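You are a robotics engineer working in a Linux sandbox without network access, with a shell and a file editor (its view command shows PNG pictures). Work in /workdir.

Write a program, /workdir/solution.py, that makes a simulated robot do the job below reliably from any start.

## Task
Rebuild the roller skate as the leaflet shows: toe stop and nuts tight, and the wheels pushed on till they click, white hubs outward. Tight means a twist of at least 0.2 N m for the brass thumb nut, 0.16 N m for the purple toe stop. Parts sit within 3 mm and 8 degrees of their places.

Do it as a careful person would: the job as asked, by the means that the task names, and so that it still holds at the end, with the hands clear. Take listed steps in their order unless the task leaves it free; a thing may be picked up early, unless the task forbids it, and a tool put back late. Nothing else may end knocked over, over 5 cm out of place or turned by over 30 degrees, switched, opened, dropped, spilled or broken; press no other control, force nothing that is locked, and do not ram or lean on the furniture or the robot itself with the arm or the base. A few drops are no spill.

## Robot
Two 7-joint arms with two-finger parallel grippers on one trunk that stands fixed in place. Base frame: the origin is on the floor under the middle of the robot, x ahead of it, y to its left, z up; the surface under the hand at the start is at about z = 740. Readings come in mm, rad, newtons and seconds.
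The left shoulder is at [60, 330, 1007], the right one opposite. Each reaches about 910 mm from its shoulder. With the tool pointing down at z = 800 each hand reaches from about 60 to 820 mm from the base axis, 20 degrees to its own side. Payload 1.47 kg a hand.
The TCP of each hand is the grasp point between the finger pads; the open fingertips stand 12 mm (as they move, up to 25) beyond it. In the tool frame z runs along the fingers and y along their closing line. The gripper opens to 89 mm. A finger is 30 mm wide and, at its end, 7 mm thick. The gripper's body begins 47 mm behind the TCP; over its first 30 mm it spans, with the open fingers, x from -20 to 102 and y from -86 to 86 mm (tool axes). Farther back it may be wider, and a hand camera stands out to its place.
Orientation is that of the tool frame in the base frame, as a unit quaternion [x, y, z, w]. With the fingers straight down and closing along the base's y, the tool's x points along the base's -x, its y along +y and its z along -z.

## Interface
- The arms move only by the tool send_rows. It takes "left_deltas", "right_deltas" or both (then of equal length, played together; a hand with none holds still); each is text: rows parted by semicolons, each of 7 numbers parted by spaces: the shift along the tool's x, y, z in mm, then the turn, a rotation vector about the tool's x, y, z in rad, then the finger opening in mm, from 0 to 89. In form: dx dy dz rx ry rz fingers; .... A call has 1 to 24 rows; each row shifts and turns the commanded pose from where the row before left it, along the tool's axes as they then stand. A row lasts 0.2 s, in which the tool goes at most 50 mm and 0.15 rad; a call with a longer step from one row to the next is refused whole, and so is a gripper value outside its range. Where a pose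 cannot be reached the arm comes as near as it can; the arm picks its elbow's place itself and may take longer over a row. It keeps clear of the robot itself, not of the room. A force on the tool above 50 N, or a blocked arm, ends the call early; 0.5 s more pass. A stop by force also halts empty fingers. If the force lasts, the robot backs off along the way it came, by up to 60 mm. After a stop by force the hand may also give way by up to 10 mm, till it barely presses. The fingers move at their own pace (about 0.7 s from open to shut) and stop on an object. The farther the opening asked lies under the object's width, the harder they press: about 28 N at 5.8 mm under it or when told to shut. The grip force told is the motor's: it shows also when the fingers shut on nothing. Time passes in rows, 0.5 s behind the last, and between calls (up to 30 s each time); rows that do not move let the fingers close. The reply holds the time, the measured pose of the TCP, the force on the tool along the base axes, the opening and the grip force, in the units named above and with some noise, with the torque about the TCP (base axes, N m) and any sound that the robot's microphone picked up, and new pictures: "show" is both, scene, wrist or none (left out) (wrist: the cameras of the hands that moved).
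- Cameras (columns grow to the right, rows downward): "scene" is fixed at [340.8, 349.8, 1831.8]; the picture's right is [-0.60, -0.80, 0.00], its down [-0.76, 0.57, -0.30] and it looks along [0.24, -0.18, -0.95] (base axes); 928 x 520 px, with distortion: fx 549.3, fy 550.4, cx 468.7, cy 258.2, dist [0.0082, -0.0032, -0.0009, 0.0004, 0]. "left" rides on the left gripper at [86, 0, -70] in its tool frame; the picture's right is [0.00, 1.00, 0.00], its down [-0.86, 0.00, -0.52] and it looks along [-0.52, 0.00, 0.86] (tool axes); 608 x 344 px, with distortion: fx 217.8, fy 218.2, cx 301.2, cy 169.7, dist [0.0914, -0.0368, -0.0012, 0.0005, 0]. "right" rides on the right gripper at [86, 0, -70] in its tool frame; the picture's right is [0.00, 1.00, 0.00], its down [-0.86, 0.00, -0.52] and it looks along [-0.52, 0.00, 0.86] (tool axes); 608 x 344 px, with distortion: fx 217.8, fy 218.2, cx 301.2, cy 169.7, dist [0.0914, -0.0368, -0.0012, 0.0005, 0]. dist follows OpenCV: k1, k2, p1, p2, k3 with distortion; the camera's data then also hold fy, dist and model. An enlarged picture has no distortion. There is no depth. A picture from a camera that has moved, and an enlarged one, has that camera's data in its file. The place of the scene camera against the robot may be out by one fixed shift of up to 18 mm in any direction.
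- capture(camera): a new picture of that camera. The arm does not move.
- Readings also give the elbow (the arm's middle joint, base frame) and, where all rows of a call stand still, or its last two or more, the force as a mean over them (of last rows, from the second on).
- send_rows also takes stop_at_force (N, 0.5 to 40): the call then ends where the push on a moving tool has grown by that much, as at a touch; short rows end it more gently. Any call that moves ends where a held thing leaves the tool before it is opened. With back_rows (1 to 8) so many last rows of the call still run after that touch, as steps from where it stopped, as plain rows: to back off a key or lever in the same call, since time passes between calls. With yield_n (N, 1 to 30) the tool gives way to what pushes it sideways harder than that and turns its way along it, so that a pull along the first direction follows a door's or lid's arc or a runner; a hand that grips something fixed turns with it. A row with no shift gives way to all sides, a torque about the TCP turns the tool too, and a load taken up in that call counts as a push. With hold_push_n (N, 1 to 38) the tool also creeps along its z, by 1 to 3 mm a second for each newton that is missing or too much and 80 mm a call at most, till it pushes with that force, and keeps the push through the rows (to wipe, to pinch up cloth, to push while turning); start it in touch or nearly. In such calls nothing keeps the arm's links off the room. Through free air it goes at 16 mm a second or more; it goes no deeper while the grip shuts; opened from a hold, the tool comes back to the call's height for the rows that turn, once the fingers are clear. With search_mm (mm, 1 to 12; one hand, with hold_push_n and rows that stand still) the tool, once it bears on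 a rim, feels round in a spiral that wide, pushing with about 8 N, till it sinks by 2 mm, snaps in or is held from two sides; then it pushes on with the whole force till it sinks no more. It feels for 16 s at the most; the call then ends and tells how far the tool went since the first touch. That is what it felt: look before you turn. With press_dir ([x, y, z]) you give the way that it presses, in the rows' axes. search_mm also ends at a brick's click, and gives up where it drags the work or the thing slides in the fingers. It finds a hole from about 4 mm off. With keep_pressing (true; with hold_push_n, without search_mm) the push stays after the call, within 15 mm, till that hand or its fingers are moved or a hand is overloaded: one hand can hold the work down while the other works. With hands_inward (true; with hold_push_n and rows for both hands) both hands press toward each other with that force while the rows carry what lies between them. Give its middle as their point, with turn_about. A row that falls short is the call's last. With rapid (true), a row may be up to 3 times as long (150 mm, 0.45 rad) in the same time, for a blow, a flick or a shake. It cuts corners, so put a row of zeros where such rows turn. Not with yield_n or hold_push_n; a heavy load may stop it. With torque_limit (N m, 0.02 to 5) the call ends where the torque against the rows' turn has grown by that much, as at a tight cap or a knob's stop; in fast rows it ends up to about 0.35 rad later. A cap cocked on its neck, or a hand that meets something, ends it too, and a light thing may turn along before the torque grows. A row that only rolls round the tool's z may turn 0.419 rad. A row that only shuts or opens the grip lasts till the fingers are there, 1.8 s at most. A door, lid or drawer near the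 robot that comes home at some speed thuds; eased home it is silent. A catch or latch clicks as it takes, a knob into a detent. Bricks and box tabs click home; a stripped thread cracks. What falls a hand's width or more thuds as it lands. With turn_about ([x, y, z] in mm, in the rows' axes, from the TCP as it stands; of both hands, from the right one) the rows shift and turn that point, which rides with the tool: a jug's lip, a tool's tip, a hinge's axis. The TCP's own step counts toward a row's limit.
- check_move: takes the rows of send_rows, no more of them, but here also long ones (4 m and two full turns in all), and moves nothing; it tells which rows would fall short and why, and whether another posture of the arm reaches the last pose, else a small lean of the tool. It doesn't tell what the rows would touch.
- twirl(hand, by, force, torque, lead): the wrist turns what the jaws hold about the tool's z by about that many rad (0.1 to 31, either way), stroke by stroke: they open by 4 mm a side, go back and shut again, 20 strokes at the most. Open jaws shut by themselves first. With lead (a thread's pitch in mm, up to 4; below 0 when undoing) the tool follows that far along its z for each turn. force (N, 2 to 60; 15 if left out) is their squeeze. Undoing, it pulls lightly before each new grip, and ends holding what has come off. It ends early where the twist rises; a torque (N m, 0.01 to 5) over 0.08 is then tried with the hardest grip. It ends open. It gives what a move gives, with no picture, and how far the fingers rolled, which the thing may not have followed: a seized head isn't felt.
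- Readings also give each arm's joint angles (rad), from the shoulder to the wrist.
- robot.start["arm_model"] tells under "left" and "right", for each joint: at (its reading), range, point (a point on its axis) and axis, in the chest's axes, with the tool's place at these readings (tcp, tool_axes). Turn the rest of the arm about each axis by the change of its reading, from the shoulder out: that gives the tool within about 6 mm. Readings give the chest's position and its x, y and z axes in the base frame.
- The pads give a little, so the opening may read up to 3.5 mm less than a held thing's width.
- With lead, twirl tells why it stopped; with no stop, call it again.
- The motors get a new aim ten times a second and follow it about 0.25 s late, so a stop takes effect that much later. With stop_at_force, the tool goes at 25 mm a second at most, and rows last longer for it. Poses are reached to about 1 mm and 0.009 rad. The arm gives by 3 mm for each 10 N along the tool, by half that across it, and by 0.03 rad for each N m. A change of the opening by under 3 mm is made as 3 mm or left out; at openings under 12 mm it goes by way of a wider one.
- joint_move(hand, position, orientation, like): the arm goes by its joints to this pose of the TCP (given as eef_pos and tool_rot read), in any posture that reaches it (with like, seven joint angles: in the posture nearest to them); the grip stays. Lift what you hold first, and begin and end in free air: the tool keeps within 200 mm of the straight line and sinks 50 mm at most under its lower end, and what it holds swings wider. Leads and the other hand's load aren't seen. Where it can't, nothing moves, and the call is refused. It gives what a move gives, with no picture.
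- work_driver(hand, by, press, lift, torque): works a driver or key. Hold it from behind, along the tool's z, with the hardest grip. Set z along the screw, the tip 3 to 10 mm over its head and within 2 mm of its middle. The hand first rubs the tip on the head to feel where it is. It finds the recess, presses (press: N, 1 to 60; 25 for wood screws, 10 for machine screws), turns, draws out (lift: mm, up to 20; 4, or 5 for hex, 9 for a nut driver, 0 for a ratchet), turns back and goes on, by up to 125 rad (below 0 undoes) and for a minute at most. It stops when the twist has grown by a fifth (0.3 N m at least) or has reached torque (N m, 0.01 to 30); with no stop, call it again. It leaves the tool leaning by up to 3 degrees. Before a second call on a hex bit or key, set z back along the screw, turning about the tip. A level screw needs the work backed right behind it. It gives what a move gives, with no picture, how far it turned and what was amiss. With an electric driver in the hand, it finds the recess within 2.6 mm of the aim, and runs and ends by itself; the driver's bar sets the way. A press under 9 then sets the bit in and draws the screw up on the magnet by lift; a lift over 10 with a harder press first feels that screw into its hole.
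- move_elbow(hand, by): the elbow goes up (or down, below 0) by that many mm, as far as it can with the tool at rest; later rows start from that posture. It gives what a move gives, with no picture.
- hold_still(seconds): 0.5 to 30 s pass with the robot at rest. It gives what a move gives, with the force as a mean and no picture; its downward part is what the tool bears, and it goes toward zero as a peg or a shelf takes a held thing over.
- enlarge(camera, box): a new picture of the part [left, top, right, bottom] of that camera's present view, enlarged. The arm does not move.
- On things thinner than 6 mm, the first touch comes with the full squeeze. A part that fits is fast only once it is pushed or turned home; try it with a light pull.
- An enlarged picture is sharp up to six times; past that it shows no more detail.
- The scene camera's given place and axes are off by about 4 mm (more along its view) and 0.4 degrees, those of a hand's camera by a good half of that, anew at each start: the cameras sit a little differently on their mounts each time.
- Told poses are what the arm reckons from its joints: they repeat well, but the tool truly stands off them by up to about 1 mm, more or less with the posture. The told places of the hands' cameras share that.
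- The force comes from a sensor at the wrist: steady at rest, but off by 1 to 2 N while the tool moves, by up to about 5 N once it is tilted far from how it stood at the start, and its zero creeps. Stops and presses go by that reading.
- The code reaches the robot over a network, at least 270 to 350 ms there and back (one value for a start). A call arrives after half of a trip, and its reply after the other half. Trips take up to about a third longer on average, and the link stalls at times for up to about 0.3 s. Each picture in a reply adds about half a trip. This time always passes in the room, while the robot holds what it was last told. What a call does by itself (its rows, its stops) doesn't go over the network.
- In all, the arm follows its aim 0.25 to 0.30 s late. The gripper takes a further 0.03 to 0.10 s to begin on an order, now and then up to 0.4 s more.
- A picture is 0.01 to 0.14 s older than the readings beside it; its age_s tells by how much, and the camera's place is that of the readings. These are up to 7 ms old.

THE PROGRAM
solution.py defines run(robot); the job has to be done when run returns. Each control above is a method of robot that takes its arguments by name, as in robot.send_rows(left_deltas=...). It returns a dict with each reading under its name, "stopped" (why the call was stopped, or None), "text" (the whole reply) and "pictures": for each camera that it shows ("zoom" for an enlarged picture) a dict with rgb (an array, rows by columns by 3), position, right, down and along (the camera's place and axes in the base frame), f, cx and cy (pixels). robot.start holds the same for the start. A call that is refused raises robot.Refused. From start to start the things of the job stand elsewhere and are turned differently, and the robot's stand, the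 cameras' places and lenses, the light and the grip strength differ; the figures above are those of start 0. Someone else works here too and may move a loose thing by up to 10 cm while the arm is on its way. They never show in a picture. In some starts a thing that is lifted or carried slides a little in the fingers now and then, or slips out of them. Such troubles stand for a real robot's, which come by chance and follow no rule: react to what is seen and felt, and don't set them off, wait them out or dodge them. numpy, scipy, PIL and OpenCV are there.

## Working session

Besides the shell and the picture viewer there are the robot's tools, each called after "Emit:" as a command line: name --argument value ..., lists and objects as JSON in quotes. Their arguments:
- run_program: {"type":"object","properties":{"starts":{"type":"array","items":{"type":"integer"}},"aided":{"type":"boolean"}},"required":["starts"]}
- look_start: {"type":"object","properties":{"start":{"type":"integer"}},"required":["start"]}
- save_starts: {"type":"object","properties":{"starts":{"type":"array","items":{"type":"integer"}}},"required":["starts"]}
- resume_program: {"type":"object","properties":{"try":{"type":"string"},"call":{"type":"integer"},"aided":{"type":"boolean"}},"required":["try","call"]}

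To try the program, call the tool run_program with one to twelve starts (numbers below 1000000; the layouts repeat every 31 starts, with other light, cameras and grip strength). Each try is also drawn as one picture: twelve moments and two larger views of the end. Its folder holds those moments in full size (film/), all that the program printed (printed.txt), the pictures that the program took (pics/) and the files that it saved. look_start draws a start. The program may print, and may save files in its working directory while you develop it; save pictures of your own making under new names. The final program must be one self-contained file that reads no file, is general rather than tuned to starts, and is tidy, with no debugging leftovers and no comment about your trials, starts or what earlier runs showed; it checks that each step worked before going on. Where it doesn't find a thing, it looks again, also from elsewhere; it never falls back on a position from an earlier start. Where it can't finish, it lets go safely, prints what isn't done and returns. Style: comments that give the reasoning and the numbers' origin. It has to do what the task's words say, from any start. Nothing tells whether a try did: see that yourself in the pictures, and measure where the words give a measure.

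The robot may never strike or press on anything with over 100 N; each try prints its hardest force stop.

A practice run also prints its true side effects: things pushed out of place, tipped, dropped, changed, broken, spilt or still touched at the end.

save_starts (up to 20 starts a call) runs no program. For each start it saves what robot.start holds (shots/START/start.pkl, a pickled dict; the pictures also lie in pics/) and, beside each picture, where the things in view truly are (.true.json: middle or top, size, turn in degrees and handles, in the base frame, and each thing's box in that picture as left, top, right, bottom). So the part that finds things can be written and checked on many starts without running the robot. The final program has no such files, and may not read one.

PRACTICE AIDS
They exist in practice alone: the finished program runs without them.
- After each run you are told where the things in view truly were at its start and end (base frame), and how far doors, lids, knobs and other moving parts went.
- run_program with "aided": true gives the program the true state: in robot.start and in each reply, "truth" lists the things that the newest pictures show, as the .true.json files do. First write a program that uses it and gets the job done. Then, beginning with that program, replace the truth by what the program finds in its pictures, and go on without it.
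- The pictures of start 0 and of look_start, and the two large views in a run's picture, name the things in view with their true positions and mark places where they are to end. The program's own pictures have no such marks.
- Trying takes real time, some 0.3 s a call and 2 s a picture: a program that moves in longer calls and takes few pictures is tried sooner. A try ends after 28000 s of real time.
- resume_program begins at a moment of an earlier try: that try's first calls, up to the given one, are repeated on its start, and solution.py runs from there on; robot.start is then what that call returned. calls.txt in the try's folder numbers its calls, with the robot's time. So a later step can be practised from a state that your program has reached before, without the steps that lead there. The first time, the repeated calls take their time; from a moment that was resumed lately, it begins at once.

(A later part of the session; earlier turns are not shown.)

```bash
cd /workdir/dev; cat arm.py plan.py
```

```text
# ---------------------------------------------------------------- the arms

OUT_OF_REACH = 'out of reach'  # the reply's words for a row that fell short


class Trouble(Exception):
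    """A step that did not work out, but may be tried again."""


class Defeat(Exception):
    """What ends the job."""


class Chain:
    """An arm's joints as robot.start gives them. It works on whole stacks of postures at once."""

    def __init__(self, start, name):
        model = start['arm_model'][name]
        chest = pose(start['chest position'], np.transpose(start['chest axes']))
        self.rest = np.array(model['at'])
        self.low, self.high = np.transpose(model['range'])
        self.points = apply(chest, model['point'])
        self.axes = unit(np.array(model['axis']) @ chest[:3, :3].T)
        self.tool = chest @ pose(model['tcp'], spin(rotvec_of(np.transpose(model['tool_axes']))))
        self.shoulder = self.points[0]
        self.length = np.linalg.norm(self.points[[3, 4]] - self.points[[1, 3]], axis=1).sum()

    def forward(self, q):
        """The tool's poses, and each joint's point and axis."""
        T, points, axes = np.tile(np.eye(4), (len(q), 1, 1)), [], []
        for point, axis, angles in zip(self.points, self.axes, (q - self.rest).T):
            points.append(T[:, :3, :3] @ point + T[:, :3, 3])
            axes.append(T[:, :3, :3] @ axis)
            link = np.tile(np.eye(4), (len(q), 1, 1))
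            link[:, :3, :3] = Rotation.from_rotvec(angles[:, None] * axis).as_matrix()
            link[:, :3, 3] = point - link[:, :3, :3] @ point
            T = T @ link
        return T @ self.tool, np.stack(points, 1), np.stack(axes, 1)

    def solve(self, targets):
        """Elbow-up postures for these tool poses, and by how many mm each misses."""
        out = targets[:, :3, 3] - 200 * targets[:, :3, 2] - self.shoulder
        q = np.tile([0, 0.2, 0, 1.6, 0, 1.0, 0], (len(targets), 1))
        q[:, 0] = np.arctan2(out[:, 1], out[:, 0]) * np.sign(self.axes[0, 2])
        T, _, axes = self.forward(q)
        between = T[:, :3, :3].transpose(0, 2, 1) @ targets[:, :3, :3]
        roll = np.arctan2(between[:, 1, 0] - between[:, 0, 1], between[:, 0, 0] + between[:, 1, 1])
        q[:, 6] = roll * np.sign(axes[0, 6] @ T[0, :3, 2])
        for pull in np.r_[np.full(22, 0.15), np.zeros(8)]:
            T, points, axes = self.forward(q)
            error = np.c_[(targets[:, :3, 3] - T[:, :3, 3]) / 300,
                          rotvec_of(targets[:, :3, :3] @ T[:, :3, :3].transpose(0, 2, 1))]
            Jt = np.concatenate([np.cross(axes, T[:, None, :3, 3] - points) / 300, axes], 2)
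            J = Jt.transpose(0, 2, 1)
            untwist = -pull * q * (0, 0, 1, 0, 1, 0, 0)  # the spare freedom keeps upper arm and forearm untwisted
            rest = error[..., None] - J @ untwist[..., None]
            step = untwist + (Jt @ np.linalg.solve(J @ Jt + 2e-3 * np.eye(6), rest))[..., 0]
            step *= np.minimum(1, 0.4 / np.maximum(np.abs(step).max(1, keepdims=True), 1e-9))
            q = np.clip(q + step, self.low, self.high)
        return q, 300 * np.linalg.norm(error, axis=1)


class Arm:
    """One arm with its gripper and camera. T is the measured pose of the tool, `aim` the commanded one."""

    def __init__(self, robot, name):
        self.robot, self.name = robot, name
        self.chain = Chain(robot.start, name)
        self.clicks = 0
        self.read(robot.start)
        self.aim, self.opening = self.T, OPEN
        self.lens = robot.start['pictures'][name]
        self.mount = self.told_mount = inverse(self.T) @ camera_of(self.lens)

    def read(self, reply):
        own = {key[len(self.name) + 1:]: value for key, value in reply.items() if key.startswith(self.name)}
        self.T = pose(own['eef_pos'], Rotation.from_quat(own['tool_rot']).as_matrix())
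        self.joints, self.gap = np.array(own['joint angles']), own['finger_gap']
        self.force, self.torque = np.array(own['wrist_force']), np.array(own['torque'])
        self.stopped = reply['stopped'] or (OUT_OF_REACH if OUT_OF_REACH in reply['text'] else None)
        self.clicks += any(text.startswith('heard') and ('snap' in text or 'click' in text)
                           for text in reply['text'].splitlines())
        trace(self, reply)  #D

    def send(self, rows, **options):
        text = '; '.join(' '.join(f'{n:.4f}' for n in (*row, self.opening)) for row in rows)
        self.read(self.robot.send_rows(**{f'{self.name}_deltas': text}, **options))

    def move(self, *poses, step=40.0, turn=0.13, rest=True, **options):
        """Commands the tool through these poses in straight lines; returns why it stopped early, if it did."""
        rows, aim = [], self.aim
        for first, last in zip((aim,) + poses, poses):
            shift, rotvec = last[:3, 3] - first[:3, 3], rotvec_of(last[:3, :3] @ first[:3, :3].T)
            n = max(1, math.ceil(max(np.linalg.norm(shift) / step, np.linalg.norm(rotvec) / turn)))
            for k in range(1, n + 1):
                row = inverse(aim) @ pose(first[:3, 3] + shift * k / n, spin(rotvec * k / n) @ first[:3, :3])
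                # The robot rounds rows to 0.1 mm; rounding here lets the next row make up for it.
                rows.append(np.r_[row[:3, 3].round(1), rotvec_of(row[:3, :3]).round(4)])
                aim = aim @ pose(rows[-1][:3], spin(rows[-1][3:]))
        if rest and (np.linalg.norm(rows[-1][:3]) > 12 or np.linalg.norm(rows[-1][3:]) > 0.15):
            rows += [np.zeros(6)] * 2  # after a fast row the arm needs 0.9 s to come to rest
        for first in range(0, len(rows), 24):
            self.send(rows[first:first + 24], **options)
            if self.stopped:
                break
        self.aim = self.T if self.stopped else aim
        return self.stopped

    def press(self, direction, rows, **options):
        """Goes along `direction`, at 3 mm a row, till it pushes with 6 N; eases off and returns where it got."""
        free = self.force
        self.send([np.zeros(6)] * rows, hold_push_n=6, press_dir=(direction @ self.T[:3, :3]).tolist(), **options)
        reached = self.T
        self.ease(free)
        return reached

    def ease(self, free):
        """Gives way till the force reads as it did in free air, so that the hand won't spring when it lets go."""
        for _ in range(5):
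            self.aim, load = self.T, self.force - free
            if np.linalg.norm(load) < 2.5:
                return
            self.move(shifted(self.aim, 0.4 * load), rest=False)
        self.aim = self.T

    def swing(self, T):
        """Goes by the joints, which also untwists the arm."""
        like = self.chain.solve(T[None])[0][0]
        try:
            self.read(self.robot.joint_move(hand=self.name, position=T[:3, 3].tolist(), like=like.tolist(),
                                            orientation=Rotation.from_matrix(T[:3, :3]).as_quat().tolist()))
            self.aim = self.T if self.stopped else T
        except self.robot.Refused as refusal:
            print('REFUSED', refusal)  #D
            self.move(T)  # both ends are high up, so the straight way is free too

    def fingers(self, opening):
        self.opening = opening
        self.send([np.zeros(6)])

    def view_from(self, T, picture=None):
        """The hand's camera with the tool at T; without a picture it serves to tell what would be seen."""
        return View(picture or self.lens, T @ self.mount, [s.moved(T) for s in finger_solids(self.gap, 0.8)])

    def look(self, points=None):
        """A new picture of the hand's camera, enlarged so as just to hold these points if any are given."""
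        if points is None:
            picture = self.robot.capture(camera=self.name)['pictures'][self.name]
        else:
            picture = enlarged(self.robot, self.name, self.view_from(self.T), points)
        self.T = camera_of(picture) @ inverse(self.told_mount)  # the arm creeps by up to 1 mm after a move
        return self.view_from(self.T, picture)

    def find_camera(self):
        """The camera sits a few mm off its told place; its own fingertips, which are known, show by how much."""
        self.fingers(44)
        shape, tip = pads_shape(self.gap), fingertip(self.gap)
        view = self.look(apply(self.T, [(x, y, tip + z) for x in (-19, 19) for y in (-35, 35) for z in (-20, 5)]))
        view.screens, along = [], view.axes[2]
        starts = [search(shape, shifted(self.T, depth * along), view, 7, across=along)[0][1] for depth in range(-6, 7, 3)]
        score, T = best_fit(shape, starts, [view], (3, 3, 3, FIXED, FIXED, FIXED), pull=10)
        print('calib', self.name, round(score, 2), (self.T[:3, 3] - T[:3, 3]) @ self.T[:3, :3]); save_fit('pads', view, [(shape, T)])  #D
        if score > 0.35:
            self.mount = inverse(T) @ self.T @ self.mount
        return score > 0.35


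def enlarged(robot, camera, view, points):
    uv = view.project(points)
    low, high = uv.min(0), uv.max(0)
    half = view.size / 2 * np.clip(((high - low) / view.size).max(), 1 / 6, 1)  # sharp up to six times
    middle = np.clip((low + high) / 2, half, view.size - half)
    corners = np.r_[middle - half, middle + half]
    return robot.enlarge(camera=camera, box=[int(n) for n in corners])['pictures']['zoom']


def around(point, radius):
    """The corners of an octahedron: enough to frame a ball in a picture."""
    return point + radius * np.r_[np.eye(3), -np.eye(3)]


# ---------------------------------------------------------------- grips and places

def tilted(azimuth, tilt):
    """Fingers down, then leaning by `tilt` toward the camera's side, which lies along `azimuth`."""
    return spin(azimuth * Z) @ np.diag([1.0, -1, -1]) @ spin(tilt * Y)


def rim_grips(kind, low):
    """Grips across a part that lies flat, with the fingers' lowest corner `low` mm over its underside.

    A grip is (cost, the tool's pose in the part's frame). Leaning gives the reach that the far kingpin
    needs, and at about 40 degrees the camera looks straight down on the part.
    """
    grips = []
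    for tilt in range(0, 51, 10):
        R = tilted(0, rad(tilt))
        corner = np.array([tilt / 7.5 - 6, 0, low - kind.height / 2])
        grips.append((((tilt - 38) / 25) ** 2, pose(corner - R @ (-15, 0, fingertip(kind.width)), R)))
    return grips


def tread_grips():
    """Across the tread from the white side, so that the push runs through the middle of the pads."""
    return [(((tilt - 55) / 40) ** 2, pose(-4 * R[:, 2], R))
            for tilt in (45, 55, 65, 77, 90) for R in [tilted(0, -rad(tilt))]]


def tube_grips(leans, rolls, depth):
    """On either end of the truck's tube, where the fingers pass its block and ring, their tips `depth` past the axle."""
    grips = []
    for end, lean, roll in itertools.product((-1, 1), leans, rolls):
        R = spin(rad(roll) * Y) @ tilted(-end * math.pi / 2, rad(lean))
        at = np.array([AXLE_X, end * (26.2 + depth / 3 + min(abs(lean), 20) * depth / 72), AXLE_Z])
        cost = ((lean - 10) / 30) ** 2 + (roll / 35) ** 2
        grips.append((cost, pose(at - (fingertip(TRUCK.width) - depth) * R[:, 2], R)))
    return grips


def all_round_grips():
    """Across a round part, up to its middle, from every side: for one that has toppled."""
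    return [(3.0, pose(-fingertip(30) * R[:, 2], R)) for tilt in range(-180, 180, 15) for R in [tilted(0, rad(tilt))]]


# A washer stands free on its peg and overhangs its seat, so the fingers may reach below it. The others
# lie on the board and come to lie on something wider. The toe stop's cone ends 11.5 mm up.
GRIPS = {WASHER: rim_grips(WASHER, -2.5), ORANGE: rim_grips(ORANGE, 2.7), BLUE: rim_grips(BLUE, 2.7),
         NUT: rim_grips(NUT, 2.7), TOE_STOP: rim_grips(TOE_STOP, 12), WHEEL: tread_grips(),
         TRUCK: tube_grips(range(-10, 31, 10), range(-40, 41, 10), 16)}
# For parts that have been moved or dropped.
MORE_GRIPS = {kind: grips + all_round_grips() for kind, grips in GRIPS.items()}
MORE_GRIPS[WASHER] += rim_grips(WASHER, 1.2)
MORE_GRIPS[TRUCK] = [(cost + 12 / depth, grip) for depth in (7, 14)
                     for cost, grip in tube_grips(range(-20, 41, 20), range(-180, 180, 15), depth)]
TURN_STEP = rad(10)
TURNS = [pose(R=spin(k * TURN_STEP * Z)) for k in range(36)]
# The twist (N m) is the task's. Pitch, length and the twist's growth once snug (N m a radian) are measured.
Thread = collections.namedtuple('Thread', 'twist pitch length stiffness')
THREADS = {NUT: Thread(0.2, 1.5, 8.7, 0.4), TOE_STOP: Thread(0.16, 1.8, 7.3, 2.0)}
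SPREAD = 20.0   # how much wider than a part the fingers come at it
LET_GO = 11.0   # and how much wider they leave it, where there is less room


def drawn_back(kind, T):
    """The shift that frees open fingers at T. One of them may lie under a truck's tube; else they just rise."""
    return -20 * T[:3, 2] * (kind is TRUCK)


def turns_of(kind):
    """The turns about its own axis that leave a part as it was."""
    return TURNS[:1] if kind is TRUCK else TURNS


class Part:
    """T is None while the part is in a hand or missing; it is then looked for from `near` outward."""

    def __init__(self, kind, T):
        self.kind, self.T, self.near, self.home, self.slot = kind, T, T[:3, 3], T, None

    def solids(self):
        return self.kind.shape.placed(self.T)


class Slot:
    """A part's place on its `host` (the skate, or the truck in another slot), and the pin it slides onto.

    T is the seated part's pose on the host; it comes in along its own z and meets the pin `entry` mm before.
    """

    def __init__(self, name, kind, T, entry, host=None):
        self.name, self.kind, self.T, self.entry, self.host = f'{name} {kind.name}'.strip(), kind, T, entry, host
        self.part, self.fast = None, False  # fast: felt to be tight, or heard to click
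        radius, flat = {TOE_STOP: (4.0, 3.0), WHEEL: (3.8, 3.0)}.get(kind, (4.87, 4.0))
        end = entry - kind.height / 2
        self.pin = Shape([post(radius, end - 11, end - 1.3), post(flat, end - 2, end, drawn=False)], [(0, 0, end, flat)])
        self.pin_end = np.array([0, 0, end])


def leaflet():
    """The slots in the leaflet's order. Within a step the far one comes first, while the way to it is free."""
    slots = [Slot('', TOE_STOP, pose((STUD_X, 0, BOSS_TOP + TOE_STOP.height / 2)), STUD_TOP - BOSS_TOP)]
    z = SEAT_TOP
    for layer, kind in (('lower ', WASHER), ('', ORANGE), ('', TRUCK), ('', BLUE), ('upper ', WASHER), ('', NUT)):
        for end, yaw in (('rear', 0), ('front', math.pi)):  # both pivots point away from the skate's middle
            slots.append(Slot(layer + end, kind, pose((KINGPIN_X[end], 0, z + kind.height / 2), spin(yaw * Z)),
                              KINGPIN_TOP - z))
        z += kind.height
    for truck in [s for s in slots if s.kind is TRUCK]:
        for side in (1, -1):
            T = pose((AXLE_X, side * (WHEEL_SEAT + WHEEL.height / 2), AXLE_Z), frame(side * Y))
            hand = 'left' if side * truck.T[1, 1] > 0 else 'right'
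            slots.append(Slot(f'{truck.name.split()[0]} {hand}', WHEEL, T, AXLE_END - WHEEL_SEAT, truck))
    return slots


def hand_points(narrow, wide):
    """Points on the hand with its fingers at two openings, and the room that each of them needs.

    Errors are about 1 mm at the fingertips and grow toward the wrist, whose outline is known less well.
    """
    points = np.concatenate([skin(finger_solids(narrow)[::4], 7), skin(finger_solids(wide)[::4], 7),
                             skin(finger_solids(wide), 16), skin(HAND_BODY, 24)])
    return points, 1 + 0.06 * np.maximum(fingertip(wide) - 15 - points[:, 2], 0)


class Planner:
    """Rates tool poses for one arm among the given solids: the lower the better, inf if impossible."""

    def __init__(self, arm, solids, outward):
        self.arm, self.solids, self.outward = arm, solids, outward
        reach = np.array([np.abs(s.T[:3, :3]) @ s.half for s in solids])
        middles = np.array([s.T[:3, 3] for s in solids])
        self.lows, self.highs = middles - reach, middles + reach

    def strain(self, poses):
        """The cost of reaching each pose, and the elbow's and the wrist's place there."""
        chain = self.arm.chain
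        q, miss = chain.solve(poses)
        joints = chain.forward(q)[1]
        spare = chain.length - np.linalg.norm(joints[:, 4] - chain.shoulder, axis=1)
        room = np.minimum(q - chain.low, chain.high - q).min(1)
        # The robot stalls when less than about 10 mm of stretch are left, and may flip a wrist that is straight.
        cost = (30 / np.maximum(spare, 1)) ** 2 + (0.25 / np.maximum(room, 0.01)) ** 2
        cost += 0.04 / (q[:, 5] ** 2 + 0.03) + 0.2 * (q[:, [2, 4]] ** 2).sum(1)
        return np.where((miss < 1) & (spare > 15) & (room > 0.12), cost, np.inf), joints[:, 3:5]

    def crowding(self, T, limbs, hand, way):
        """The cost of how near the hand comes to things at T, and on the way there (a list of shifts)."""
        local, needs = hand
        points = apply(T, local)
        # What stands behind the kit (the leaflet, leaning back) is not measured: keep out of there if possible.
        beyond = ((points - T[:3, 3]) @ (self.outward - 0.4 * Z)).max()
        radii, needs = np.r_[np.zeros(len(local)), np.full(5, 65)], np.r_[needs, np.full(5, 12)]
        points, ample = np.r_[points, np.linspace(*limbs, 5)], (radii + 4 * needs)[:, None]
        room = 4.0  # in units of the need; more than this counts as ample
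        for shift in way:
            # Only points that come near a solid's bounding box are worth measuring.
            lows, highs = points + shift - ample, points + shift + ample
            for k in np.flatnonzero(((self.lows < highs.max(0)) & (self.highs > lows.min(0))).all(1)):
                near = np.flatnonzero(lows[:, 2] < self.highs[k, 2])
                near = near[((lows[near] < self.highs[k]) & (highs[near] > self.lows[k])).all(1)]
                if len(near):
                    room = min(room, ((self.solids[k].distance(points[near] + shift) - radii[near]) / needs[near]).min())
                if room <= 1:
                    return np.inf
        return 3 / room ** 2 + max(0, beyond - 35) / 25

    def room_for(self, points):
        """How far these points are from the nearest solid, if that is under 10 mm."""
        near = ((self.lows < points.max(0) + 10) & (self.highs > points.min(0) - 10)).all(1)
        return min((self.solids[k].distance(points).min() for k in np.flatnonzero(near)), default=10.0)

    def best(self, kind, poses, hand, way, extra=0.0):
        """For each row of poses the cheapest one, as (cost, its index). `way` must be free; its end in reach."""
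        flat = poses.reshape(-1, 4, 4)
        costs, limbs = self.strain(flat)
        costs += 0.3 * self.strain(flat + pose(way[-1]) - np.eye(4))[0]
        found = []
        for row, row_costs, row_limbs in zip(poses, costs.reshape(len(poses), -1) + extra, limbs.reshape(len(poses), -1, 2, 3)):
            best = (np.inf, 0)
            for k in row_costs.argsort():
                if row_costs[k] + 0.8 >= best[0]:
                    break
                shifts = [np.zeros(3)] * (kind is TRUCK) + [drawn_back(kind, row[k]) + shift for shift in way]
                best = min(best, (row_costs[k] + self.crowding(row[k], row_limbs[k], hand, shifts), k))
            found.append(best)
        return found

    def widest(self, poses, hand, way):
        """For each row of poses round a thread the longest free arc, as (cost, its first index, its angle)."""
        costs, limbs = self.strain(poses.reshape(-1, 4, 4))
        found = []
        for row, row_costs, row_limbs in zip(poses, costs.reshape(len(poses), -1), limbs.reshape(len(poses), -1, 2, 3)):
            middle = row_costs.argmin()
            ends = []
            for direction in (1, -1):
                n = -1
                while n < 10:  # 100 degrees either way: the last joint then stays well inside its range
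                    k = (middle + direction * (n + 1)) % len(row)
                    if row_costs[k] > 1.2 or self.crowding(row[k], row_limbs[k], hand, way) > 3:
                        break
                    n += 1
                ends.append(n)
            arc, within = sum(ends) * TURN_STEP, (middle + np.arange(-ends[1], ends[0] + 1)) % len(row)
            found.append((6 / arc + 4 * row_costs[within].mean(), within[-1], arc) if arc > 0.8 else (np.inf, 0, 0.0))
        return found
```

```bash
cd /workdir/dev; sed -n 1,300p job.py
```

```text
# ---------------------------------------------------------------- the bench

class Bench:
    """What stands where on the table, and how the arms get about over it."""

    def __init__(self, robot):
        self.robot = robot
        self.arms = [Arm(robot, 'left'), Arm(robot, 'right')]
        self.busy = None        # the arm that is over the work
        self.skate = None       # its pose
        self.boards = []        # their poses
        self.fixtures = [box((-2000, 2000), (-2000, 2000), (0, TABLE_Z))]
        self.parts = []

    def over_pins(self):
        return self.skate[2, 3] + KINGPIN_TOP

    def top_under(self, point):
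        on_board = any(s.distance(np.r_[point[:2], TABLE_Z + 1]) < 0 for s in self.fixtures)
        return TABLE_Z + BOARD_THICKNESS * on_board

    def assembly(self):
        """The solids of the skate and of the parts on it."""
        return SKATE.placed(self.skate) + [s for part in self.parts if part.slot for s in part.solids()]

    def high(self):
        """A height of the TCP from which a joint move, which may sink 50 mm, clears the kingpins."""
        return self.over_pins() + 85

    def rise(self, arm):
        """Straight up, and at the end a little inward, for reach."""
        inward = unit((arm.chain.shoulder - arm.aim[:3, 3]) * (1, 1, 0))
        for slanted in (45, 400):  # slanted all the way if the arm is stretched already
            up = self.high() - arm.aim[2, 3]
            first = shifted(arm.aim, max(up - slanted, 0) * Z)
            if up < 3 or not arm.move(first, shifted(first, min(up, slanted) * (Z + 0.6 * inward)), rest=False):
                return

    def park(self, arm, aside=45):
        """Out of the other arm's way: as high as at the start, and some degrees to its own side of the skate."""
        azimuth = bearing(self.skate[:3, 3] - arm.chain.shoulder) + math.copysign(rad(aside), arm.chain.shoulder[1])
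        at = arm.chain.shoulder + 420 * spin(azimuth * Z)[:, 0]
        arm.swing(pose((at[0], at[1], TABLE_Z + 370), tilted(azimuth, 0.5)))

    def use(self, arm):
        """Lifts the arm that worked last, and parks it if it is the other one's turn."""
        if self.busy:
            self.rise(self.busy)
            if self.busy is not arm:
                self.park(self.busy)
        self.busy = arm

    def overlook(self, point):
        """Brings the nearer hand's camera high above the point, leaning so as to look past the fingers."""
        arm = min(self.arms, key=lambda a: np.linalg.norm(point - a.chain.shoulder))
        self.use(arm)
        way = (point - arm.chain.shoulder) * (1, 1, 0)
        R = tilted(bearing(way), 0.45)
        at = arm.chain.shoulder + unit(way) * min(np.linalg.norm(way), 700) - R @ arm.mount[:3, 3]
        arm.swing(pose((at[0], at[1], self.high()), R))
        if arm.opening < OPEN:
            arm.fingers(OPEN)
        return arm

    # ------------------------------------------------------------ finding the kit

    def survey(self):
        """Finds boards and toe stop roughly by their colours, then measures everything from close above."""
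        views = [View(picture) for picture in self.robot.start['pictures'].values()]
        spots = [spot for view in views for spot in spot_boards(view)]
        for aside in (45, 25, 60):  # the arms hide things, so all three cameras look again with the arms elsewhere
            self.skate = self.between(spots)
            for arm in self.arms:
                self.park(arm, aside)
            views += [View(self.robot.capture(camera=name)['pictures'][name]) for name in ('scene', 'left', 'right')]
            spots += [spot for view in views[-3:] for spot in spot_boards(view)]
            if {side for _, _, side in spots} == {-1, 1}:
                break
        for arm in self.arms:
            arm.find_camera()
        self.skate = self.between(spots)
        self.find_skate()
        for side in (1, -1):
            self.find_board([T for _, T, s in sorted(spots, key=lambda spot: -spot[0]) if s == side], side)
        purple = [p for view in views for p in blobs(view, 'purple', TABLE_Z + 20, 600, 2500)]
        toe_stop = Part(TOE_STOP, pose(min(purple, key=lambda p: np.linalg.norm(p - self.skate[:3, 3]),
                                           default=self.skate[:3, 3])))
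        self.parts.append(toe_stop)
        self.hunt(toe_stop)

    def between(self, spots):
        """Where to look for the skate first: between the boards, or else a board's length beside the one."""
        best = {side: T for _, T, side in sorted(spots, key=lambda spot: spot[0])}
        points = [apply(T, (0, -300 * side * (len(best) == 1), 0)) for side, T in best.items()]
        points = points or [arm.T[:3, 3] + 300 * X for arm in self.arms]
        return pose(np.r_[np.mean(points, 0)[:2], TABLE_Z + PLATE_HEIGHT])

    def find_skate(self):
        first = self.skate[:3, 3]
        across = np.cross(Z, unit(first * (1, 1, 0)))
        for aside in (0, 120, -120, 240, -240):
            point = first + aside * across
            arm = self.overlook(point)
            guesses = [pose(point, spin(yaw * Z)) for yaw in np.radians(np.arange(0, 360, 4))]
            _, T = recognise(SKATE, guesses, [arm.look()], 140, (4, 4, 3, 0.002, 0.002, 0.05))
            views = [arm.look(around(apply(T, (x, 0, 25)), 75)) for x in (-65, 55)]
            score, T = best_fit(SKATE, [shifted(T, h * Z) for h in (-3, 0, 3)], views, (3, 3, 3, 0.002, 0.002, 0.02))
            print('skate', round(score, 2), T[:3, 3], deg(T)); [save_fit('skate', v, [(SKATE, T)], f'{score:.2f}') for v in views]  #D
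            if score > 0.45:
                self.skate = T
                return
        raise Defeat('the skate is not to be seen')

    def find_board(self, spots, side):
        """Fits a board with all that is on it; a part that is not where it should be shows when it is taken."""
        parts, board = board_layout(side)
        whole = Shape(board.solids + [s for kind, T in parts for s in kind.shape.placed(T)])
        for spot in spots[:4]:
            # From beyond the wheels the camera sees their hubs as well.
            arm = self.overlook(apply(spot, (-55, side * 60, 0)))
            view = arm.look(apply(spot, [(x, side * y, 0) for x in (-175, 65) for y in (-170, 180)]))
            guesses = [turned(spot, yaw * Z, spot[:3, 3]) for yaw in np.radians(np.arange(-10, 11, 1.5))]
            score, T = recognise(whole, guesses, [view], 40, (4, 4, 0.3, FIXED, FIXED, 0.03))
            print('board', side, round(score, 2), T[:3, 3], deg(T)); save_fit('board', view, [(whole, T)], f'{score:.2f}')  #D
            if score > 0.35:
                self.boards.append(T)
                self.fixtures += board.placed(T)
                self.parts += [Part(kind, white_side_out(view, T @ P) if kind is WHEEL else T @ P) for kind, P in parts]
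                return
        raise Defeat('a board of parts is not to be seen')

    def hunt(self, part, pins=()):
        """Finds a loose part however it lies, on the table, the skate's plate or one of the given pins' seats."""
        part.T, level = None, TABLE_Z + BOARD_THICKNESS
        # A look covers 300 mm and more, so that these overlap and see behind the skate for each other.
        points = [np.r_[apply(self.skate, (x, y, 0))[:2], level] for x in (-170, 30) for y in range(-450, 451, 180)]
        points += [np.r_[part.near[:2], level], self.skate[:3, 3], *pins]
        score, T = 0.0, None
        for point in sorted(points, key=lambda p: np.linalg.norm((p - part.near) * (1, 1, 0.5))):
            score, T = max((score, T), self.pick_out(part.kind, point), key=lambda found: found[0])
            if score > 0.55:  # a board's edges and pegs can imitate a part up to about 0.5
                break
        if score < 0.38:
            raise Defeat(f'a {part.kind.name} is not to be found')
        part.T, part.near = T, T[:3, 3]

    def pick_out(self, kind, point):
        """The likeliest stray part of this kind round the point as (support, pose), from one wide and two enlarged looks."""
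        arm, screens = self.overlook(point), self.assembly()
        view = arm.look(around(point, 150))
        others = [p.T[:3, 3] for p in self.parts if p.T is not None]

        def stray(T):
            return all(np.linalg.norm((T[:3, 3] - p) * (1, 1, 0.3)) > 15 for p in others) and in_sight(view, kind, T, screens)
        score, T = recognise(kind.shape, kind.lies(point), [view], 220, (3, 3, 3, 0.1, 0.1, 0.1), 6, stray)
        print('  stray', kind.name, point, round(score, 2), T is not None and (T[:3, 3], T[:3, 2])); save_fit('stray ' + kind.name, view, [(kind.shape, T)] if score else [], f'{score:.2f}')  #D
        if score < 0.3:
            return 0.0, None

        # How it lies shows only when enlarged. Most likely it rests on a top whose height is known.
        middle = apply(T, kind.middle)
        along = (middle - view.eye) / (middle[2] - view.eye[2])
        top = self.top_under(middle) if point[2] < TABLE_Z + 50 else point[2]
        lies = [(L, apply(L, kind.middle)) for L in kind.lies(top * Z)]
        lies = [shifted(L, view.eye + (at[2] - view.eye[2]) * along - at) for L, at in lies]
        outline = around(middle, 20 + np.linalg.norm(kind.skin - kind.middle, axis=1).max())
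        views = [arm.look(outline)]
        level = (3, 3, 0.5) + (0.1 if kind is TRUCK else 0.01,) * 2 + (0.1,)
        _, T = recognise(kind.shape, lies, views, 12, level, 3, stray)
        if T is None:
            return 0.0, None

        # Step aside where the skate is not in the way: along a level hole, to see a wheel's hub, and rather inward.
        over, inward = np.r_[middle[:2], view.eye[2]], unit((arm.chain.shoulder - middle) * (1, 1, 0))
        aside = max((turn[:3, 0] for turn in TURNS), key=lambda d: abs(d @ T[:3, 2]) + 0.5 * d @ inward
                    - 2 * covered(over + 150 * d, middle + 0.5 * (outline - middle), screens))
        arm.move(shifted(arm.aim, over + 150 * aside - view.eye))
        views.append(arm.look(outline))
        score, T = recognise(kind.shape, lies, views, 12, level, 3, stray, screens=screens)
        free = best_fit(kind.shape, [shifted(T, h * along) for h in range(0, 31, 5)], views, (3, 3, 5, 0.2, 0.2, 0.2),
                        screens, pull=12)
        print('  two looks', round(score, 2), T[:3, 3], T[:3, 2], 'free', round(free[0], 2), free[1][:3, 3], free[1][:3, 2]); [save_fit('stray2 ' + kind.name, v, [(kind.shape, T)], f'{score:.2f}') for v in views]  #D
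        if free[0] > score + 0.08:  # it leans on something, or stands on a peg
            score, T = free
        return score, white_side_out(views[1], T) if kind is WHEEL else upright(kind, T)


def upright(kind, T):
    """Washers, cushions and nuts are alike on both sides, so whichever is up counts as their top."""
    return T @ pose(R=spin(math.pi * X)) if len(kind.ups) == 2 and T[2, 2] < 0 else T


# ---------------------------------------------------------------- the job

Plan = collections.namedtuple('Plan', 'cost arm grip pick place arc')


class Job(Bench):
    def __init__(self, robot):
        super().__init__(robot)
        self.slots = leaflet()
        self.holding = None     # the part in the busy hand, and its pose in the tool's frame
        self.failed = []        # the plans that went wrong for the present slot

    # ------------------------------------------------------------ planning

    def seat(self, slot):
        """The pose of a part that sits in the slot."""
        if slot.host is None:
            return self.skate @ slot.T
        return (slot.host.part.T if slot.host.part else self.seat(slot.host)) @ slot.T

    def planner(self, arm, up_to=None, without=None):
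        """A planner among all that is known; the slots `up_to` this one count as filled."""
        solids = self.fixtures + SKATE.placed(self.skate)
        solids += [s for part in self.parts if part.T is not None and part is not without for s in part.solids()]
        for slot in self.slots[:self.slots.index(up_to) + 1] if up_to else ():
            solids += [] if slot.part else slot.kind.shape.placed(self.seat(slot))
        return Planner(arm, solids, self.skate[:3, 0])

    def picks(self, arm, part, grips):
        """For each grip, the cost of taking the part so and the part's pose that goes with it."""
        kind = part.kind
        stands = [part.T @ turn for turn in turns_of(kind)]
        poses = np.array([[T @ grip for T in stands] for _, grip in grips])
        way = [h * Z for h in np.linspace(0, self.over_pins() + 50 - part.T[2, 3], 7)]
        found = self.planner(arm).best(kind, poses, hand_points(kind.width + 6, kind.width + SPREAD), way)
        return [(own + cost + 2 * sum(plan.arm is arm and plan.grip is grip for plan in self.failed), stands[k])
                for (own, grip), (cost, k) in zip(grips, found)]

    def places(self, arm, slot, grips):
        """For each grip, the cost of fitting the part so, its turn in the slot, and the arc of a screwing stroke."""
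        kind, seat, planner = slot.kind, self.seat(slot), self.planner(arm, slot)
        turns = turns_of(kind)
        poses = np.array([[seat @ turn @ grip for turn in turns] for _, grip in grips])
        hand = hand_points(kind.width + 6, kind.width + LET_GO)
        if kind in THREADS:
            up = THREADS[kind].length * Z
            return [(cost, turns[k], arc) for cost, k, arc in planner.widest(poses + pose(up) - np.eye(4), hand, [-up])]
        way = [h * seat[:3, 2] for h in np.linspace(0, slot.entry + 15, 3)]
        if kind is WHEEL:
            way += [way[-1] + h * Z for h in (30, 65)]
        return [(cost, turns[k], 0.0) for cost, k in planner.best(kind, poses, hand, way)]

    def choose(self, slot, grips):
        """The part for this slot and its plan, such that the like parts still suit the like slots."""
        parts = [p for p in self.parts if p.kind is slot.kind and not p.slot]
        slots = [s for s in self.slots if s.kind is slot.kind and not s.part]
        picks = {arm: [self.picks(arm, part, grips) for part in parts] for arm in self.arms}
        places = {arm: [self.places(arm, s, grips) for s in slots] for arm in self.arms}
        plans = [[min((Plan(pick[0] + place[0], arm, grip, pick[1], *place[1:]) for arm in self.arms
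                       for (_, grip), pick, place in zip(grips, picks[arm][i], places[arm][j])),
                      key=lambda plan: plan.cost) for j in range(len(slots))] for i in range(len(parts))]
        costs = np.minimum([[plan.cost for plan in row] for row in plans], 1e3)
        costs[:, 0] *= 1.01  # between equals the present slot gets the easier part
        i = linear_sum_assignment(costs.T)[1][0]
        return parts[i], plans[i][0]

    def rests(self, arm, part, grips):
        """For each grip, the cost of laying the part down in a free place and a handy way up, and its pose there."""
        kind, planner = part.kind, self.planner(arm, without=part)
        if kind is WHEEL:  # back onto a pair of rails, either way round
            rests = [(0, shifted(p.home @ pose(R=spin(flip * X)) @ turn, 2 * Z))
                     for p in self.parts if p.kind is WHEEL for flip in (0, math.pi) for turn in TURNS]
        else:  # on the free strip along a board's middle, from a little above
            rests = [(8 * rank + drop / 3, kind.lying(up, apply(board, (-48, y, drop)), yaw))
                     for rank, up in enumerate(kind.ups) for board in self.boards for y in (-70, 70) for drop in (2, 9)
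                     for yaw in bearing(board[:3, 0]) + np.radians(np.arange(0, 360, 30))]
        rests = [(cost, T) for cost, T in rests if planner.room_for(apply(T, kind.skin)) > 1]
        if not rests:
            return [(np.inf, None)] * len(grips)
        poses = np.array([[T @ grip for _, T in rests] for _, grip in grips])
        way = [h * Z for h in np.linspace(0, 200, 5)]
        found = planner.best(kind, poses, hand_points(kind.width + 6, kind.width + LET_GO), way, [cost for cost, _ in rests])
        return [(cost, rests[k][1]) for cost, k in found]

    # ------------------------------------------------------------ taking and carrying

    def take(self, part, plan):
        """Looks at the part from close above, where it may have been moved from just now, and grips it."""
        arm, kind = plan.arm, part.kind
        outline, tips = apply(plan.pick, kind.skin), skin(finger_solids(kind.width), 30)

        def way_in(grip, room):
            """From where the fingertips are `room` over the part and over the tallest one, a wheel on a board."""
            back = shifted(grip, drawn_back(kind, grip))
            up = max(TABLE_Z + 68, outline[:, 2].max()) + room - apply(back, tips)[:, 2].min()
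            return shifted(back, max(up, 0) * Z), back, grip
        self.use(arm)
        part.T, above = None, way_in(plan.pick @ plan.grip, 10)[0]
        arm.swing(shifted(above, (self.high() - above[2, 3]) * Z))
        arm.opening = kind.width + SPREAD
        arm.move(above)
        view = arm.look(np.concatenate([outline + 10 * d for d in (X, -X, Y, -Y)]))
        guesses = [T for _, T in search(kind.shape, plan.pick, view, 12, count=2)]
        yaw = 0.05 if abs(plan.pick[2, 2]) < 0.9 or kind is TRUCK else FIXED
        score, T = best_fit(kind.shape, guesses, [view], (3, 3, 1.5, FIXED, FIXED, yaw))
        print('  pick', kind.name, round(score, 2), T is not None and (T[:3, 3], T[:3, 3] - plan.pick[:3, 3], deg(T @ inverse(plan.pick)))); save_fit('pick ' + kind.name, view, [(kind.shape, T)] if score else [], f'{score:.2f}')  #D
```

```bash
cd /workdir/dev; sed -n 300,600p job.py
```

```text
        print('  pick', kind.name, round(score, 2), T is not None and (T[:3, 3], T[:3, 3] - plan.pick[:3, 3], deg(T @ inverse(plan.pick)))); save_fit('pick ' + kind.name, view, [(kind.shape, T)] if score else [], f'{score:.2f}')  #D
        if score < 0.35:
            raise Trouble(f'the {kind.name} is not where it was')
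        # One picture tells the distance less well than the known height does.
        T = shifted(T, (T[:3, 3] - view.eye) * (plan.pick[2, 3] - T[2, 3]) / (T[2, 3] - view.eye[2]))
        grip = T @ plan.grip
        if kind is WASHER and apply(grip, tips)[:, 2].min() > outline[:, 2].min():
            grip = shifted(grip, -1.5 * Z)  # off its peg it is so low that the tips must brush the top
        self.failed.append(plan)  # should it come to another attempt, that prefers another grip
        if arm.move(*way_in(grip, 0), stop_at_force=5) and np.linalg.norm(arm.T[:3, 3] - grip[:3, 3]) > 2.5:
            raise Trouble(f'the fingers met something over the {kind.name}')
        arm.fingers(0)
        if abs(arm.gap + 1 - kind.width) > 3:
            gap = arm.gap
            self.release(kind, SPREAD)
            raise Trouble(f'the fingers closed to {gap} mm on the {kind.name}')
        self.holding = part, inverse(arm.T) @ T

    def release(self, kind, room=LET_GO):
        arm, self.holding = self.busy, None
        arm.fingers(kind.width + room)
        if kind is TRUCK:
            arm.move(shifted(arm.aim, drawn_back(kind, arm.aim)), step=11)

    def check_hold(self):
        arm, (part, _) = self.busy, self.holding
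        part.near = arm.T[:3, 3]
        if arm.gap < part.kind.width - 5:
            self.holding = None
            raise Trouble(f'the {part.kind.name} slipped out of the fingers')

    def carry(self, goal):
        """Straight up off the peg, over the kingpins, and down to the goal."""
        arm, (part, held) = self.busy, self.holding
        load = np.r_[apply(held, part.kind.skin), skin(finger_solids(part.kind.width), 30)]

        def raised(T):
            return shifted(T, max(self.over_pins() + 18 - apply(T, load)[:, 2].min(), 0) * Z)
        start, end = raised(arm.aim), raised(goal)
        # Half way it takes the turn of the joints' half way, so that the last joint never runs into its stop.
        half = arm.chain.forward((arm.joints + arm.chain.solve(end[None])[0]) / 2)[0][0]
        middle = raised(pose((start[:3, 3] + end[:3, 3]) / 2, half[:3, :3]))
        stopped = arm.move(shifted(arm.aim, 5 * Z), shifted(arm.aim, 18 * Z), start, middle, end, goal)
        self.check_hold()
        if stopped == OUT_OF_REACH:  # the arm has wound itself up on the way, and a joint move unwinds it
            self.rise(arm)
            arm.swing(shifted(end, max(self.high() - end[2, 3], 0) * Z))
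            stopped = arm.move(goal)
            self.check_hold()
        if stopped:
            raise Trouble(f'the way with the {part.kind.name} ended early: {stopped}')

    def lay_down(self, rest):
        arm, (part, held) = self.busy, self.holding
        self.carry(shifted(rest, 25 * Z) @ inverse(held))
        arm.move(rest @ inverse(held), stop_at_force=4)
        self.release(part.kind)
        part.near = rest[:3, 3]

    def turn_over(self, part):
        """For a part that lies so that no grip suits its slot: lays it down again in a handier way."""
        grips = MORE_GRIPS[part.kind]
        plan = min((Plan(pick[0] + rest[0], arm, grip, pick[1], rest[1], 0.0) for arm in self.arms for (_, grip), pick, rest
                    in zip(grips, self.picks(arm, part, grips), self.rests(arm, part, grips))), key=lambda plan: plan.cost)
        if plan.cost == np.inf:
            raise Defeat(f'a {part.kind.name} lies where the fingers cannot get at it')
        print(f'== turn over {part.kind.name}: {plan.arm.name} cost {plan.cost:.2f} z {(plan.pick @ plan.grip)[:3, 2]} -> {(plan.place @ plan.grip)[:3, 2]} at {plan.place[:3, 3]}')  #D
        self.take(part, plan)
        self.lay_down(plan.place)

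    def empty_hand(self):
        """After a mishap: what the hand still holds goes back onto a board."""
        if self.holding:
            part, held = self.holding
            cost, rest = self.rests(self.busy, part, [(0, inverse(held))])[0]
            if cost == np.inf:
                raise Defeat(f'there is no place to put the {part.kind.name} down')
            self.lay_down(rest)

    # ------------------------------------------------------------ fitting

    def sight_pose(self, slot, turn):
        """The tool's pose with the part just off the pin, and shifted aside till the camera sees the pin's end."""
        seat, grip = self.seat(slot), inverse(self.holding[1])
        near = shifted(seat @ turn, (slot.entry + 12) * seat[:3, 2])
        rim = apply(seat, slot.pin_end + circle(np.zeros(3), np.eye(3), 7, 3)[0])
        forward = unit(np.cross((near @ grip)[:3, 1], seat[:3, 2]))
        for aside in range(0, 37, 3):
            for angle in (0, 0.5, -0.5, 1, -1, 1.57, -1.57, math.pi):
                T = shifted(near, aside * spin(angle * seat[:3, 2]) @ forward)
                view = self.busy.view_from(T @ grip)
                if not any(s.hides(view.eye, rim).any() for s in slot.kind.shape.placed(T) + view.screens):
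                    return T @ grip
        return near @ grip

    def sight(self, slot):
        """Measures the held part and its pin in one picture, so that the errors of arm and camera cancel."""
        arm, (part, held), kind, seat = self.busy, self.holding, slot.kind, self.seat(slot)
        shape, host = (TRUCK.shape, slot.host.part.T) if slot.host else (SKATE, self.skate)
        points = [apply(arm.T @ held, kind.skin) + 7 * d for d in (X, -X, Y, -Y)] + [around(apply(seat, slot.pin_end), 16)]
        view = arm.look(np.concatenate(points + [around(host[:3, 3], 18)] * (kind is WHEEL)))

        # Mostly the part sits as it was gripped. If it has slid, then between the pads and round their middle.
        guess, (_, closing, along) = arm.T @ held, arm.T[:3, :3].T
        guesses = [guess] + [T for _, T in search(kind.shape, guess, view, 8, across=view.axes[2])]
        score, T = best_fit(kind.shape, guesses, [view], (1.5, 1.5, 0.15, 0.004, 0.004, 0.004), axes=view.axes.T)
        pads = arm.T[:3, 3] + (fingertip(arm.gap) - 8) * along
        guesses = [shifted(turned(guess, tilt * closing, pads), -sag * Z)
                   for tilt in np.arange(-0.4, 0.41, 0.1) for sag in (0, 6)]
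        roll = 0.15 if kind is TRUCK else 0.03
        if kind is TRUCK:  # its tube can roll as well
            guesses = [turned(G, a * G[:3, 1], apply(G, (AXLE_X, 0, AXLE_Z))) for G in guesses for a in (-0.25, 0, 0.25)]
        slid = recognise(kind.shape, guesses, [view], 10, (4, 0.5, 4, roll, 0.15, roll), across=view.axes[2],
                         axes=arm.T[:3, :3], pull=14)
        print('  held', round(score, 2), (inverse(guess) @ T)[:3, 3], deg(inverse(guess) @ T), 'slid', round(slid[0], 2), (inverse(guess) @ slid[1])[:3, 3], deg(inverse(guess) @ slid[1]))  #D
        if slid[0] > score + 0.08:
            score, T = slid
        if score < 0.25:
            save_fit('unseen ' + slot.name, view, [(kind.shape, T)])  #D
            raise Trouble(f'the {kind.name} is not to be made out in the hand')
        self.holding = part, inverse(arm.T) @ T

        screens = kind.shape.placed(T) + [s for p in self.parts if p.slot not in (None, slot.host) for s in p.solids()]
        guesses = [host] + [G for _, G in search(shape, host, view, 4, screens)]
        host_score, host = best_fit(shape, guesses, [view], (2, 2, 1.5, 0.002, 0.002, 0.01), screens)
        seat = host @ slot.T
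        pin_score, pin = best_fit(slot.pin, [seat], [view], (0.7, 0.7, 0.1, FIXED, FIXED, FIXED), screens,
                                  pull=6, axes=seat[:3, :3])
        print('  host', round(host_score, 2), seat[:3, 3] - self.seat(slot)[:3, 3], 'pin', round(pin_score, 2), pin[:3, 3] - seat[:3, 3]); save_fit('sight ' + slot.name, view, [(kind.shape, T), (shape, host, screens), (slot.pin, pin, screens)], f'{score:.2f} {host_score:.2f} {pin_score:.2f}')  #D
        return pin if pin_score > 0.3 else seat

    def slide_on(self, slot, turn):
        """Slides the held part along its pin till it bears on its seat or thread; returns the seat as sighted."""
        arm = self.busy
        self.carry(self.sight_pose(slot, turn))
        for _ in range(3):
            seat = self.sight(slot) @ turn
            held, out = self.holding[1], seat[:3, 2]
            stopped = arm.move(*[shifted(seat, (slot.entry + h) * out) @ inverse(held) for h in (9, 3)], step=8)
            self.check_hold()
            if stopped:
                break
            # Heights are measured to about 1.5 mm. A thread begins at the pin's end; a wheel clicks in the last 2 mm.
            enough = slot.entry + 1.5 if slot.kind in THREADS else 4 if slot.kind is WHEEL else 2.5
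            short = np.inf
            if slot.kind not in THREADS:
                short = (inverse(seat) @ arm.press(-out, int(slot.entry / 3) + 6) @ held)[2, 3]
                print('  pressed', round(short, 2), (inverse(seat) @ arm.T @ held)[:3, 3])  #D
                self.check_hold()
            if short > enough:  # it is caught on a rim, or has to be centred on its thread: feel round
                short = (inverse(seat) @ arm.press(-out, 2, search_mm=3) @ held)[2, 3]
                print('  felt', round(short, 2), (inverse(seat) @ arm.T @ held)[:3, 3])  #D
                self.check_hold()
            if short <= enough:
                return seat
            arm.move(shifted(arm.aim, (slot.entry + 12 - short) * out), self.sight_pose(slot, turn), step=8)
            self.check_hold()
        raise Trouble(f'the {slot.kind.name} does not go onto its pin')

    def twist(self, axis, readings):
        """The torque that the hand bears about an upright line. One reading has 0.02 N m of noise."""
        arm, found = self.busy, []
        for _ in range(readings):
            arm.send([np.zeros(6)])
            found.append(arm.torque[2] + np.cross(arm.T[:3, 3] - axis, arm.force)[2] / 1000)
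        print('    twist', np.array(found).round(3).tolist())  #D
        return np.mean(found)

    def screw(self, slot, plan, seat):
        """Clockwise strokes about the pin: quick ones till the part is snug, then small steps to the twist."""
        arm, kind, axis, grip = plan.arm, slot.kind, seat[:3, 3], inverse(self.holding[1])
        tight, pitch, height, stiffness = THREADS[kind]

        def turn(first, last, step, press, **options):
            angles = np.linspace(first, last, math.ceil(abs(last - first) / step) + 1)[1:]
            # The hand follows the thread down, but keeps the fingertips off what lies under the part.
            heights = np.maximum(height - pitch * np.maximum(angles - first, 0) / (2 * math.pi), 1.2) - press
            return arm.move(*[shifted(turned(seat, -a * Z, axis), h * Z) @ grip for a, h in zip(angles, heights)],
                            turn=step + 0.01, **options)

        snug, unloaded = False, 0.0
        for k in range(math.ceil((height / pitch + 3) * 2 * math.pi / plan.arc) + 4):
            if snug:
                # The robot's own torque stop springs back, so the last bit is read at rest, step by step.
                angle, felt, aim = 0.0, 0.0, tight + 0.09
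                while felt < aim and angle < plan.arc - 0.02:
                    step = min(max((aim - felt) / stiffness, 0.02), 0.2, plan.arc - angle)
                    turn(angle, angle + step, 0.1, 0.5)
                    angle, felt = angle + step, self.twist(axis, 2) - unloaded
                    print('   step', round(angle, 3), round(felt, 3), arm.force)  #D
                felt = self.twist(axis, 3)
                arm.fingers(kind.width + LET_GO)
                felt -= self.twist(axis, 3)  # the sensor's zero depends on the pose, so it is read in the same one
                print('  tightened', round(felt, 3), round(angle, 2))  #D
                if felt > tight + 0.04:
                    return True
                snug = felt > 0.08
            else:
                snug = bool(turn(0, plan.arc, 0.13 if height > pitch else 0.08, 1.0, torque_limit=0.14))
                from_middle = (inverse(seat) @ arm.T @ inverse(grip))[:3, :3] @ spin(plan.arc / 2 * Z)
                angle = plan.arc / 2 - rotvec_of(from_middle)[2]
                print('  stroke', k, round(height, 2), snug, round(math.degrees(angle)), (inverse(seat) @ arm.T @ inverse(grip))[:3, 3], 'F', arm.force, arm.gap)  #D
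                arm.fingers(kind.width + LET_GO)
            height, grip = height - pitch * angle / (2 * math.pi), plan.grip
            turn(angle + 0.01, 0, 0.28, 0, rapid=True)
            if snug:
                unloaded = self.twist(axis, 3)
            arm.fingers(0)
            self.check_hold()
        return False

    def push_home(self, out):
        """Pushes against `out` harder step by step till it clicks, giving way to what pushes back sideways."""
        arm = self.busy
        start, free, clicks = arm.T[:3, 3], arm.force, arm.clicks
        for _ in range(24):
            push = arm.force @ out
            sideways = arm.force - push * out
            print('  push', round((start - arm.T[:3, 3]) @ out, 2), round(push, 1), sideways)  #D
            if (arm.clicks > clicks and not PROBE) or push > 43 or (start - arm.T[:3, 3]) @ out > 6:
                break
            # The arm gives 0.3 to 1 mm a newton, so a step stays under the robot's own stop at 50 N.
            step = min(4 if np.linalg.norm(sideways) < 4 else 2, 0.3 * (48 - push))
            arm.move(shifted(arm.aim, 0.45 * sideways - step * out))
        arm.move(arm.T)
        arm.ease(free)
        return arm.clicks > clicks

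    def push_with_fingertips(self, seat):
        """For a wheel that is stiffer than the pads can hold (about 35 N): the shut fingers' corner on its hub."""
        arm, out, R = self.busy, seat[:3, 2], self.busy.aim[:3, :3]
        arm.move(shifted(arm.aim, 20 * out))
        arm.fingers(0)
        on_hub = pose(apply(seat, (0, 0, WHEEL.height / 2)) - R @ (15, 0, fingertip(0)), R)
        arm.move(shifted(on_hub, 12 * out), step=11)
        arm.press(-out, 10)
        clicked = self.push_home(out)
        arm.move(shifted(arm.aim, 15 * out))
        arm.fingers(WHEEL.width + LET_GO)
        return clicked

    def let_go(self, slot, seat):
        self.release(slot.kind)
        self.busy.move(shifted(self.busy.aim, (35 if slot.kind is WHEEL else 30) * seat[:3, 2]), step=11)

    def check_seated(self, slot, part, seat):
        """Sees in a picture that the part sits in its place."""
        kind = slot.kind
        view = self.busy.look(np.concatenate([apply(seat, kind.skin) + 5 * d for d in (X, -X, Y, -Y)]))
        screens = self.assembly()
        guesses = [seat] + [T for _, T in search(kind.shape, seat, view, 5, screens)]
        score, T = best_fit(kind.shape, guesses, [view], (2, 2, 2, 0.03, 0.03, 0.03), screens)
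        print('  seated', round(score, 2), (inverse(seat) @ T)[:3, 3], deg(inverse(seat) @ T)); save_fit('seated ' + slot.name, view, [(kind.shape, T, screens)], f'{score:.2f}')  #D
        if score < 0.28 and not slot.fast:
            raise Trouble(f'the {kind.name} is not on its pin')
        part.T, part.slot, slot.part = T if kind is TRUCK else seat, slot, part

    def attempt(self, slot):
        for part in self.parts:
            if part.T is None:
                self.hunt(part, [apply(self.seat(slot), (0, 0, -slot.kind.height / 2))] * (slot.host is None))
        part, plan = self.choose(slot, GRIPS[slot.kind])
        if plan.cost > 20:
            part, plan = self.choose(slot, MORE_GRIPS[slot.kind])
        if plan.cost == np.inf:
            self.turn_over(part)
            return
        print(f'== {slot.name}: {plan.arm.name} cost {plan.cost:.2f} from {part.T[:3, 3]} z {(plan.pick @ plan.grip)[:3, 2]} -> {(self.seat(slot) @ plan.place @ plan.grip)[:3, 2]} arc {math.degrees(plan.arc):.0f}')  #D
        self.take(part, plan)
        seat = self.slide_on(slot, plan.place)
        if slot.kind in THREADS:
            slot.fast = self.screw(slot, plan, seat)
        elif slot.kind is WHEEL:
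            slot.fast = self.push_home(seat[:3, 2])
        self.let_go(slot, seat)
        if slot.kind is WHEEL and not slot.fast:
            slot.fast = self.push_with_fingertips(seat)
        self.check_seated(slot, part, seat)

    def fill(self, slot):
        self.failed = []
        for _ in range(8):
            try:
                self.empty_hand()
                self.attempt(slot)
            except Trouble as trouble:
                print(f'{slot.name}: {trouble}; trying again')
            if slot.part:
                return
        raise Defeat(f'the {slot.name} could not be fitted')
```

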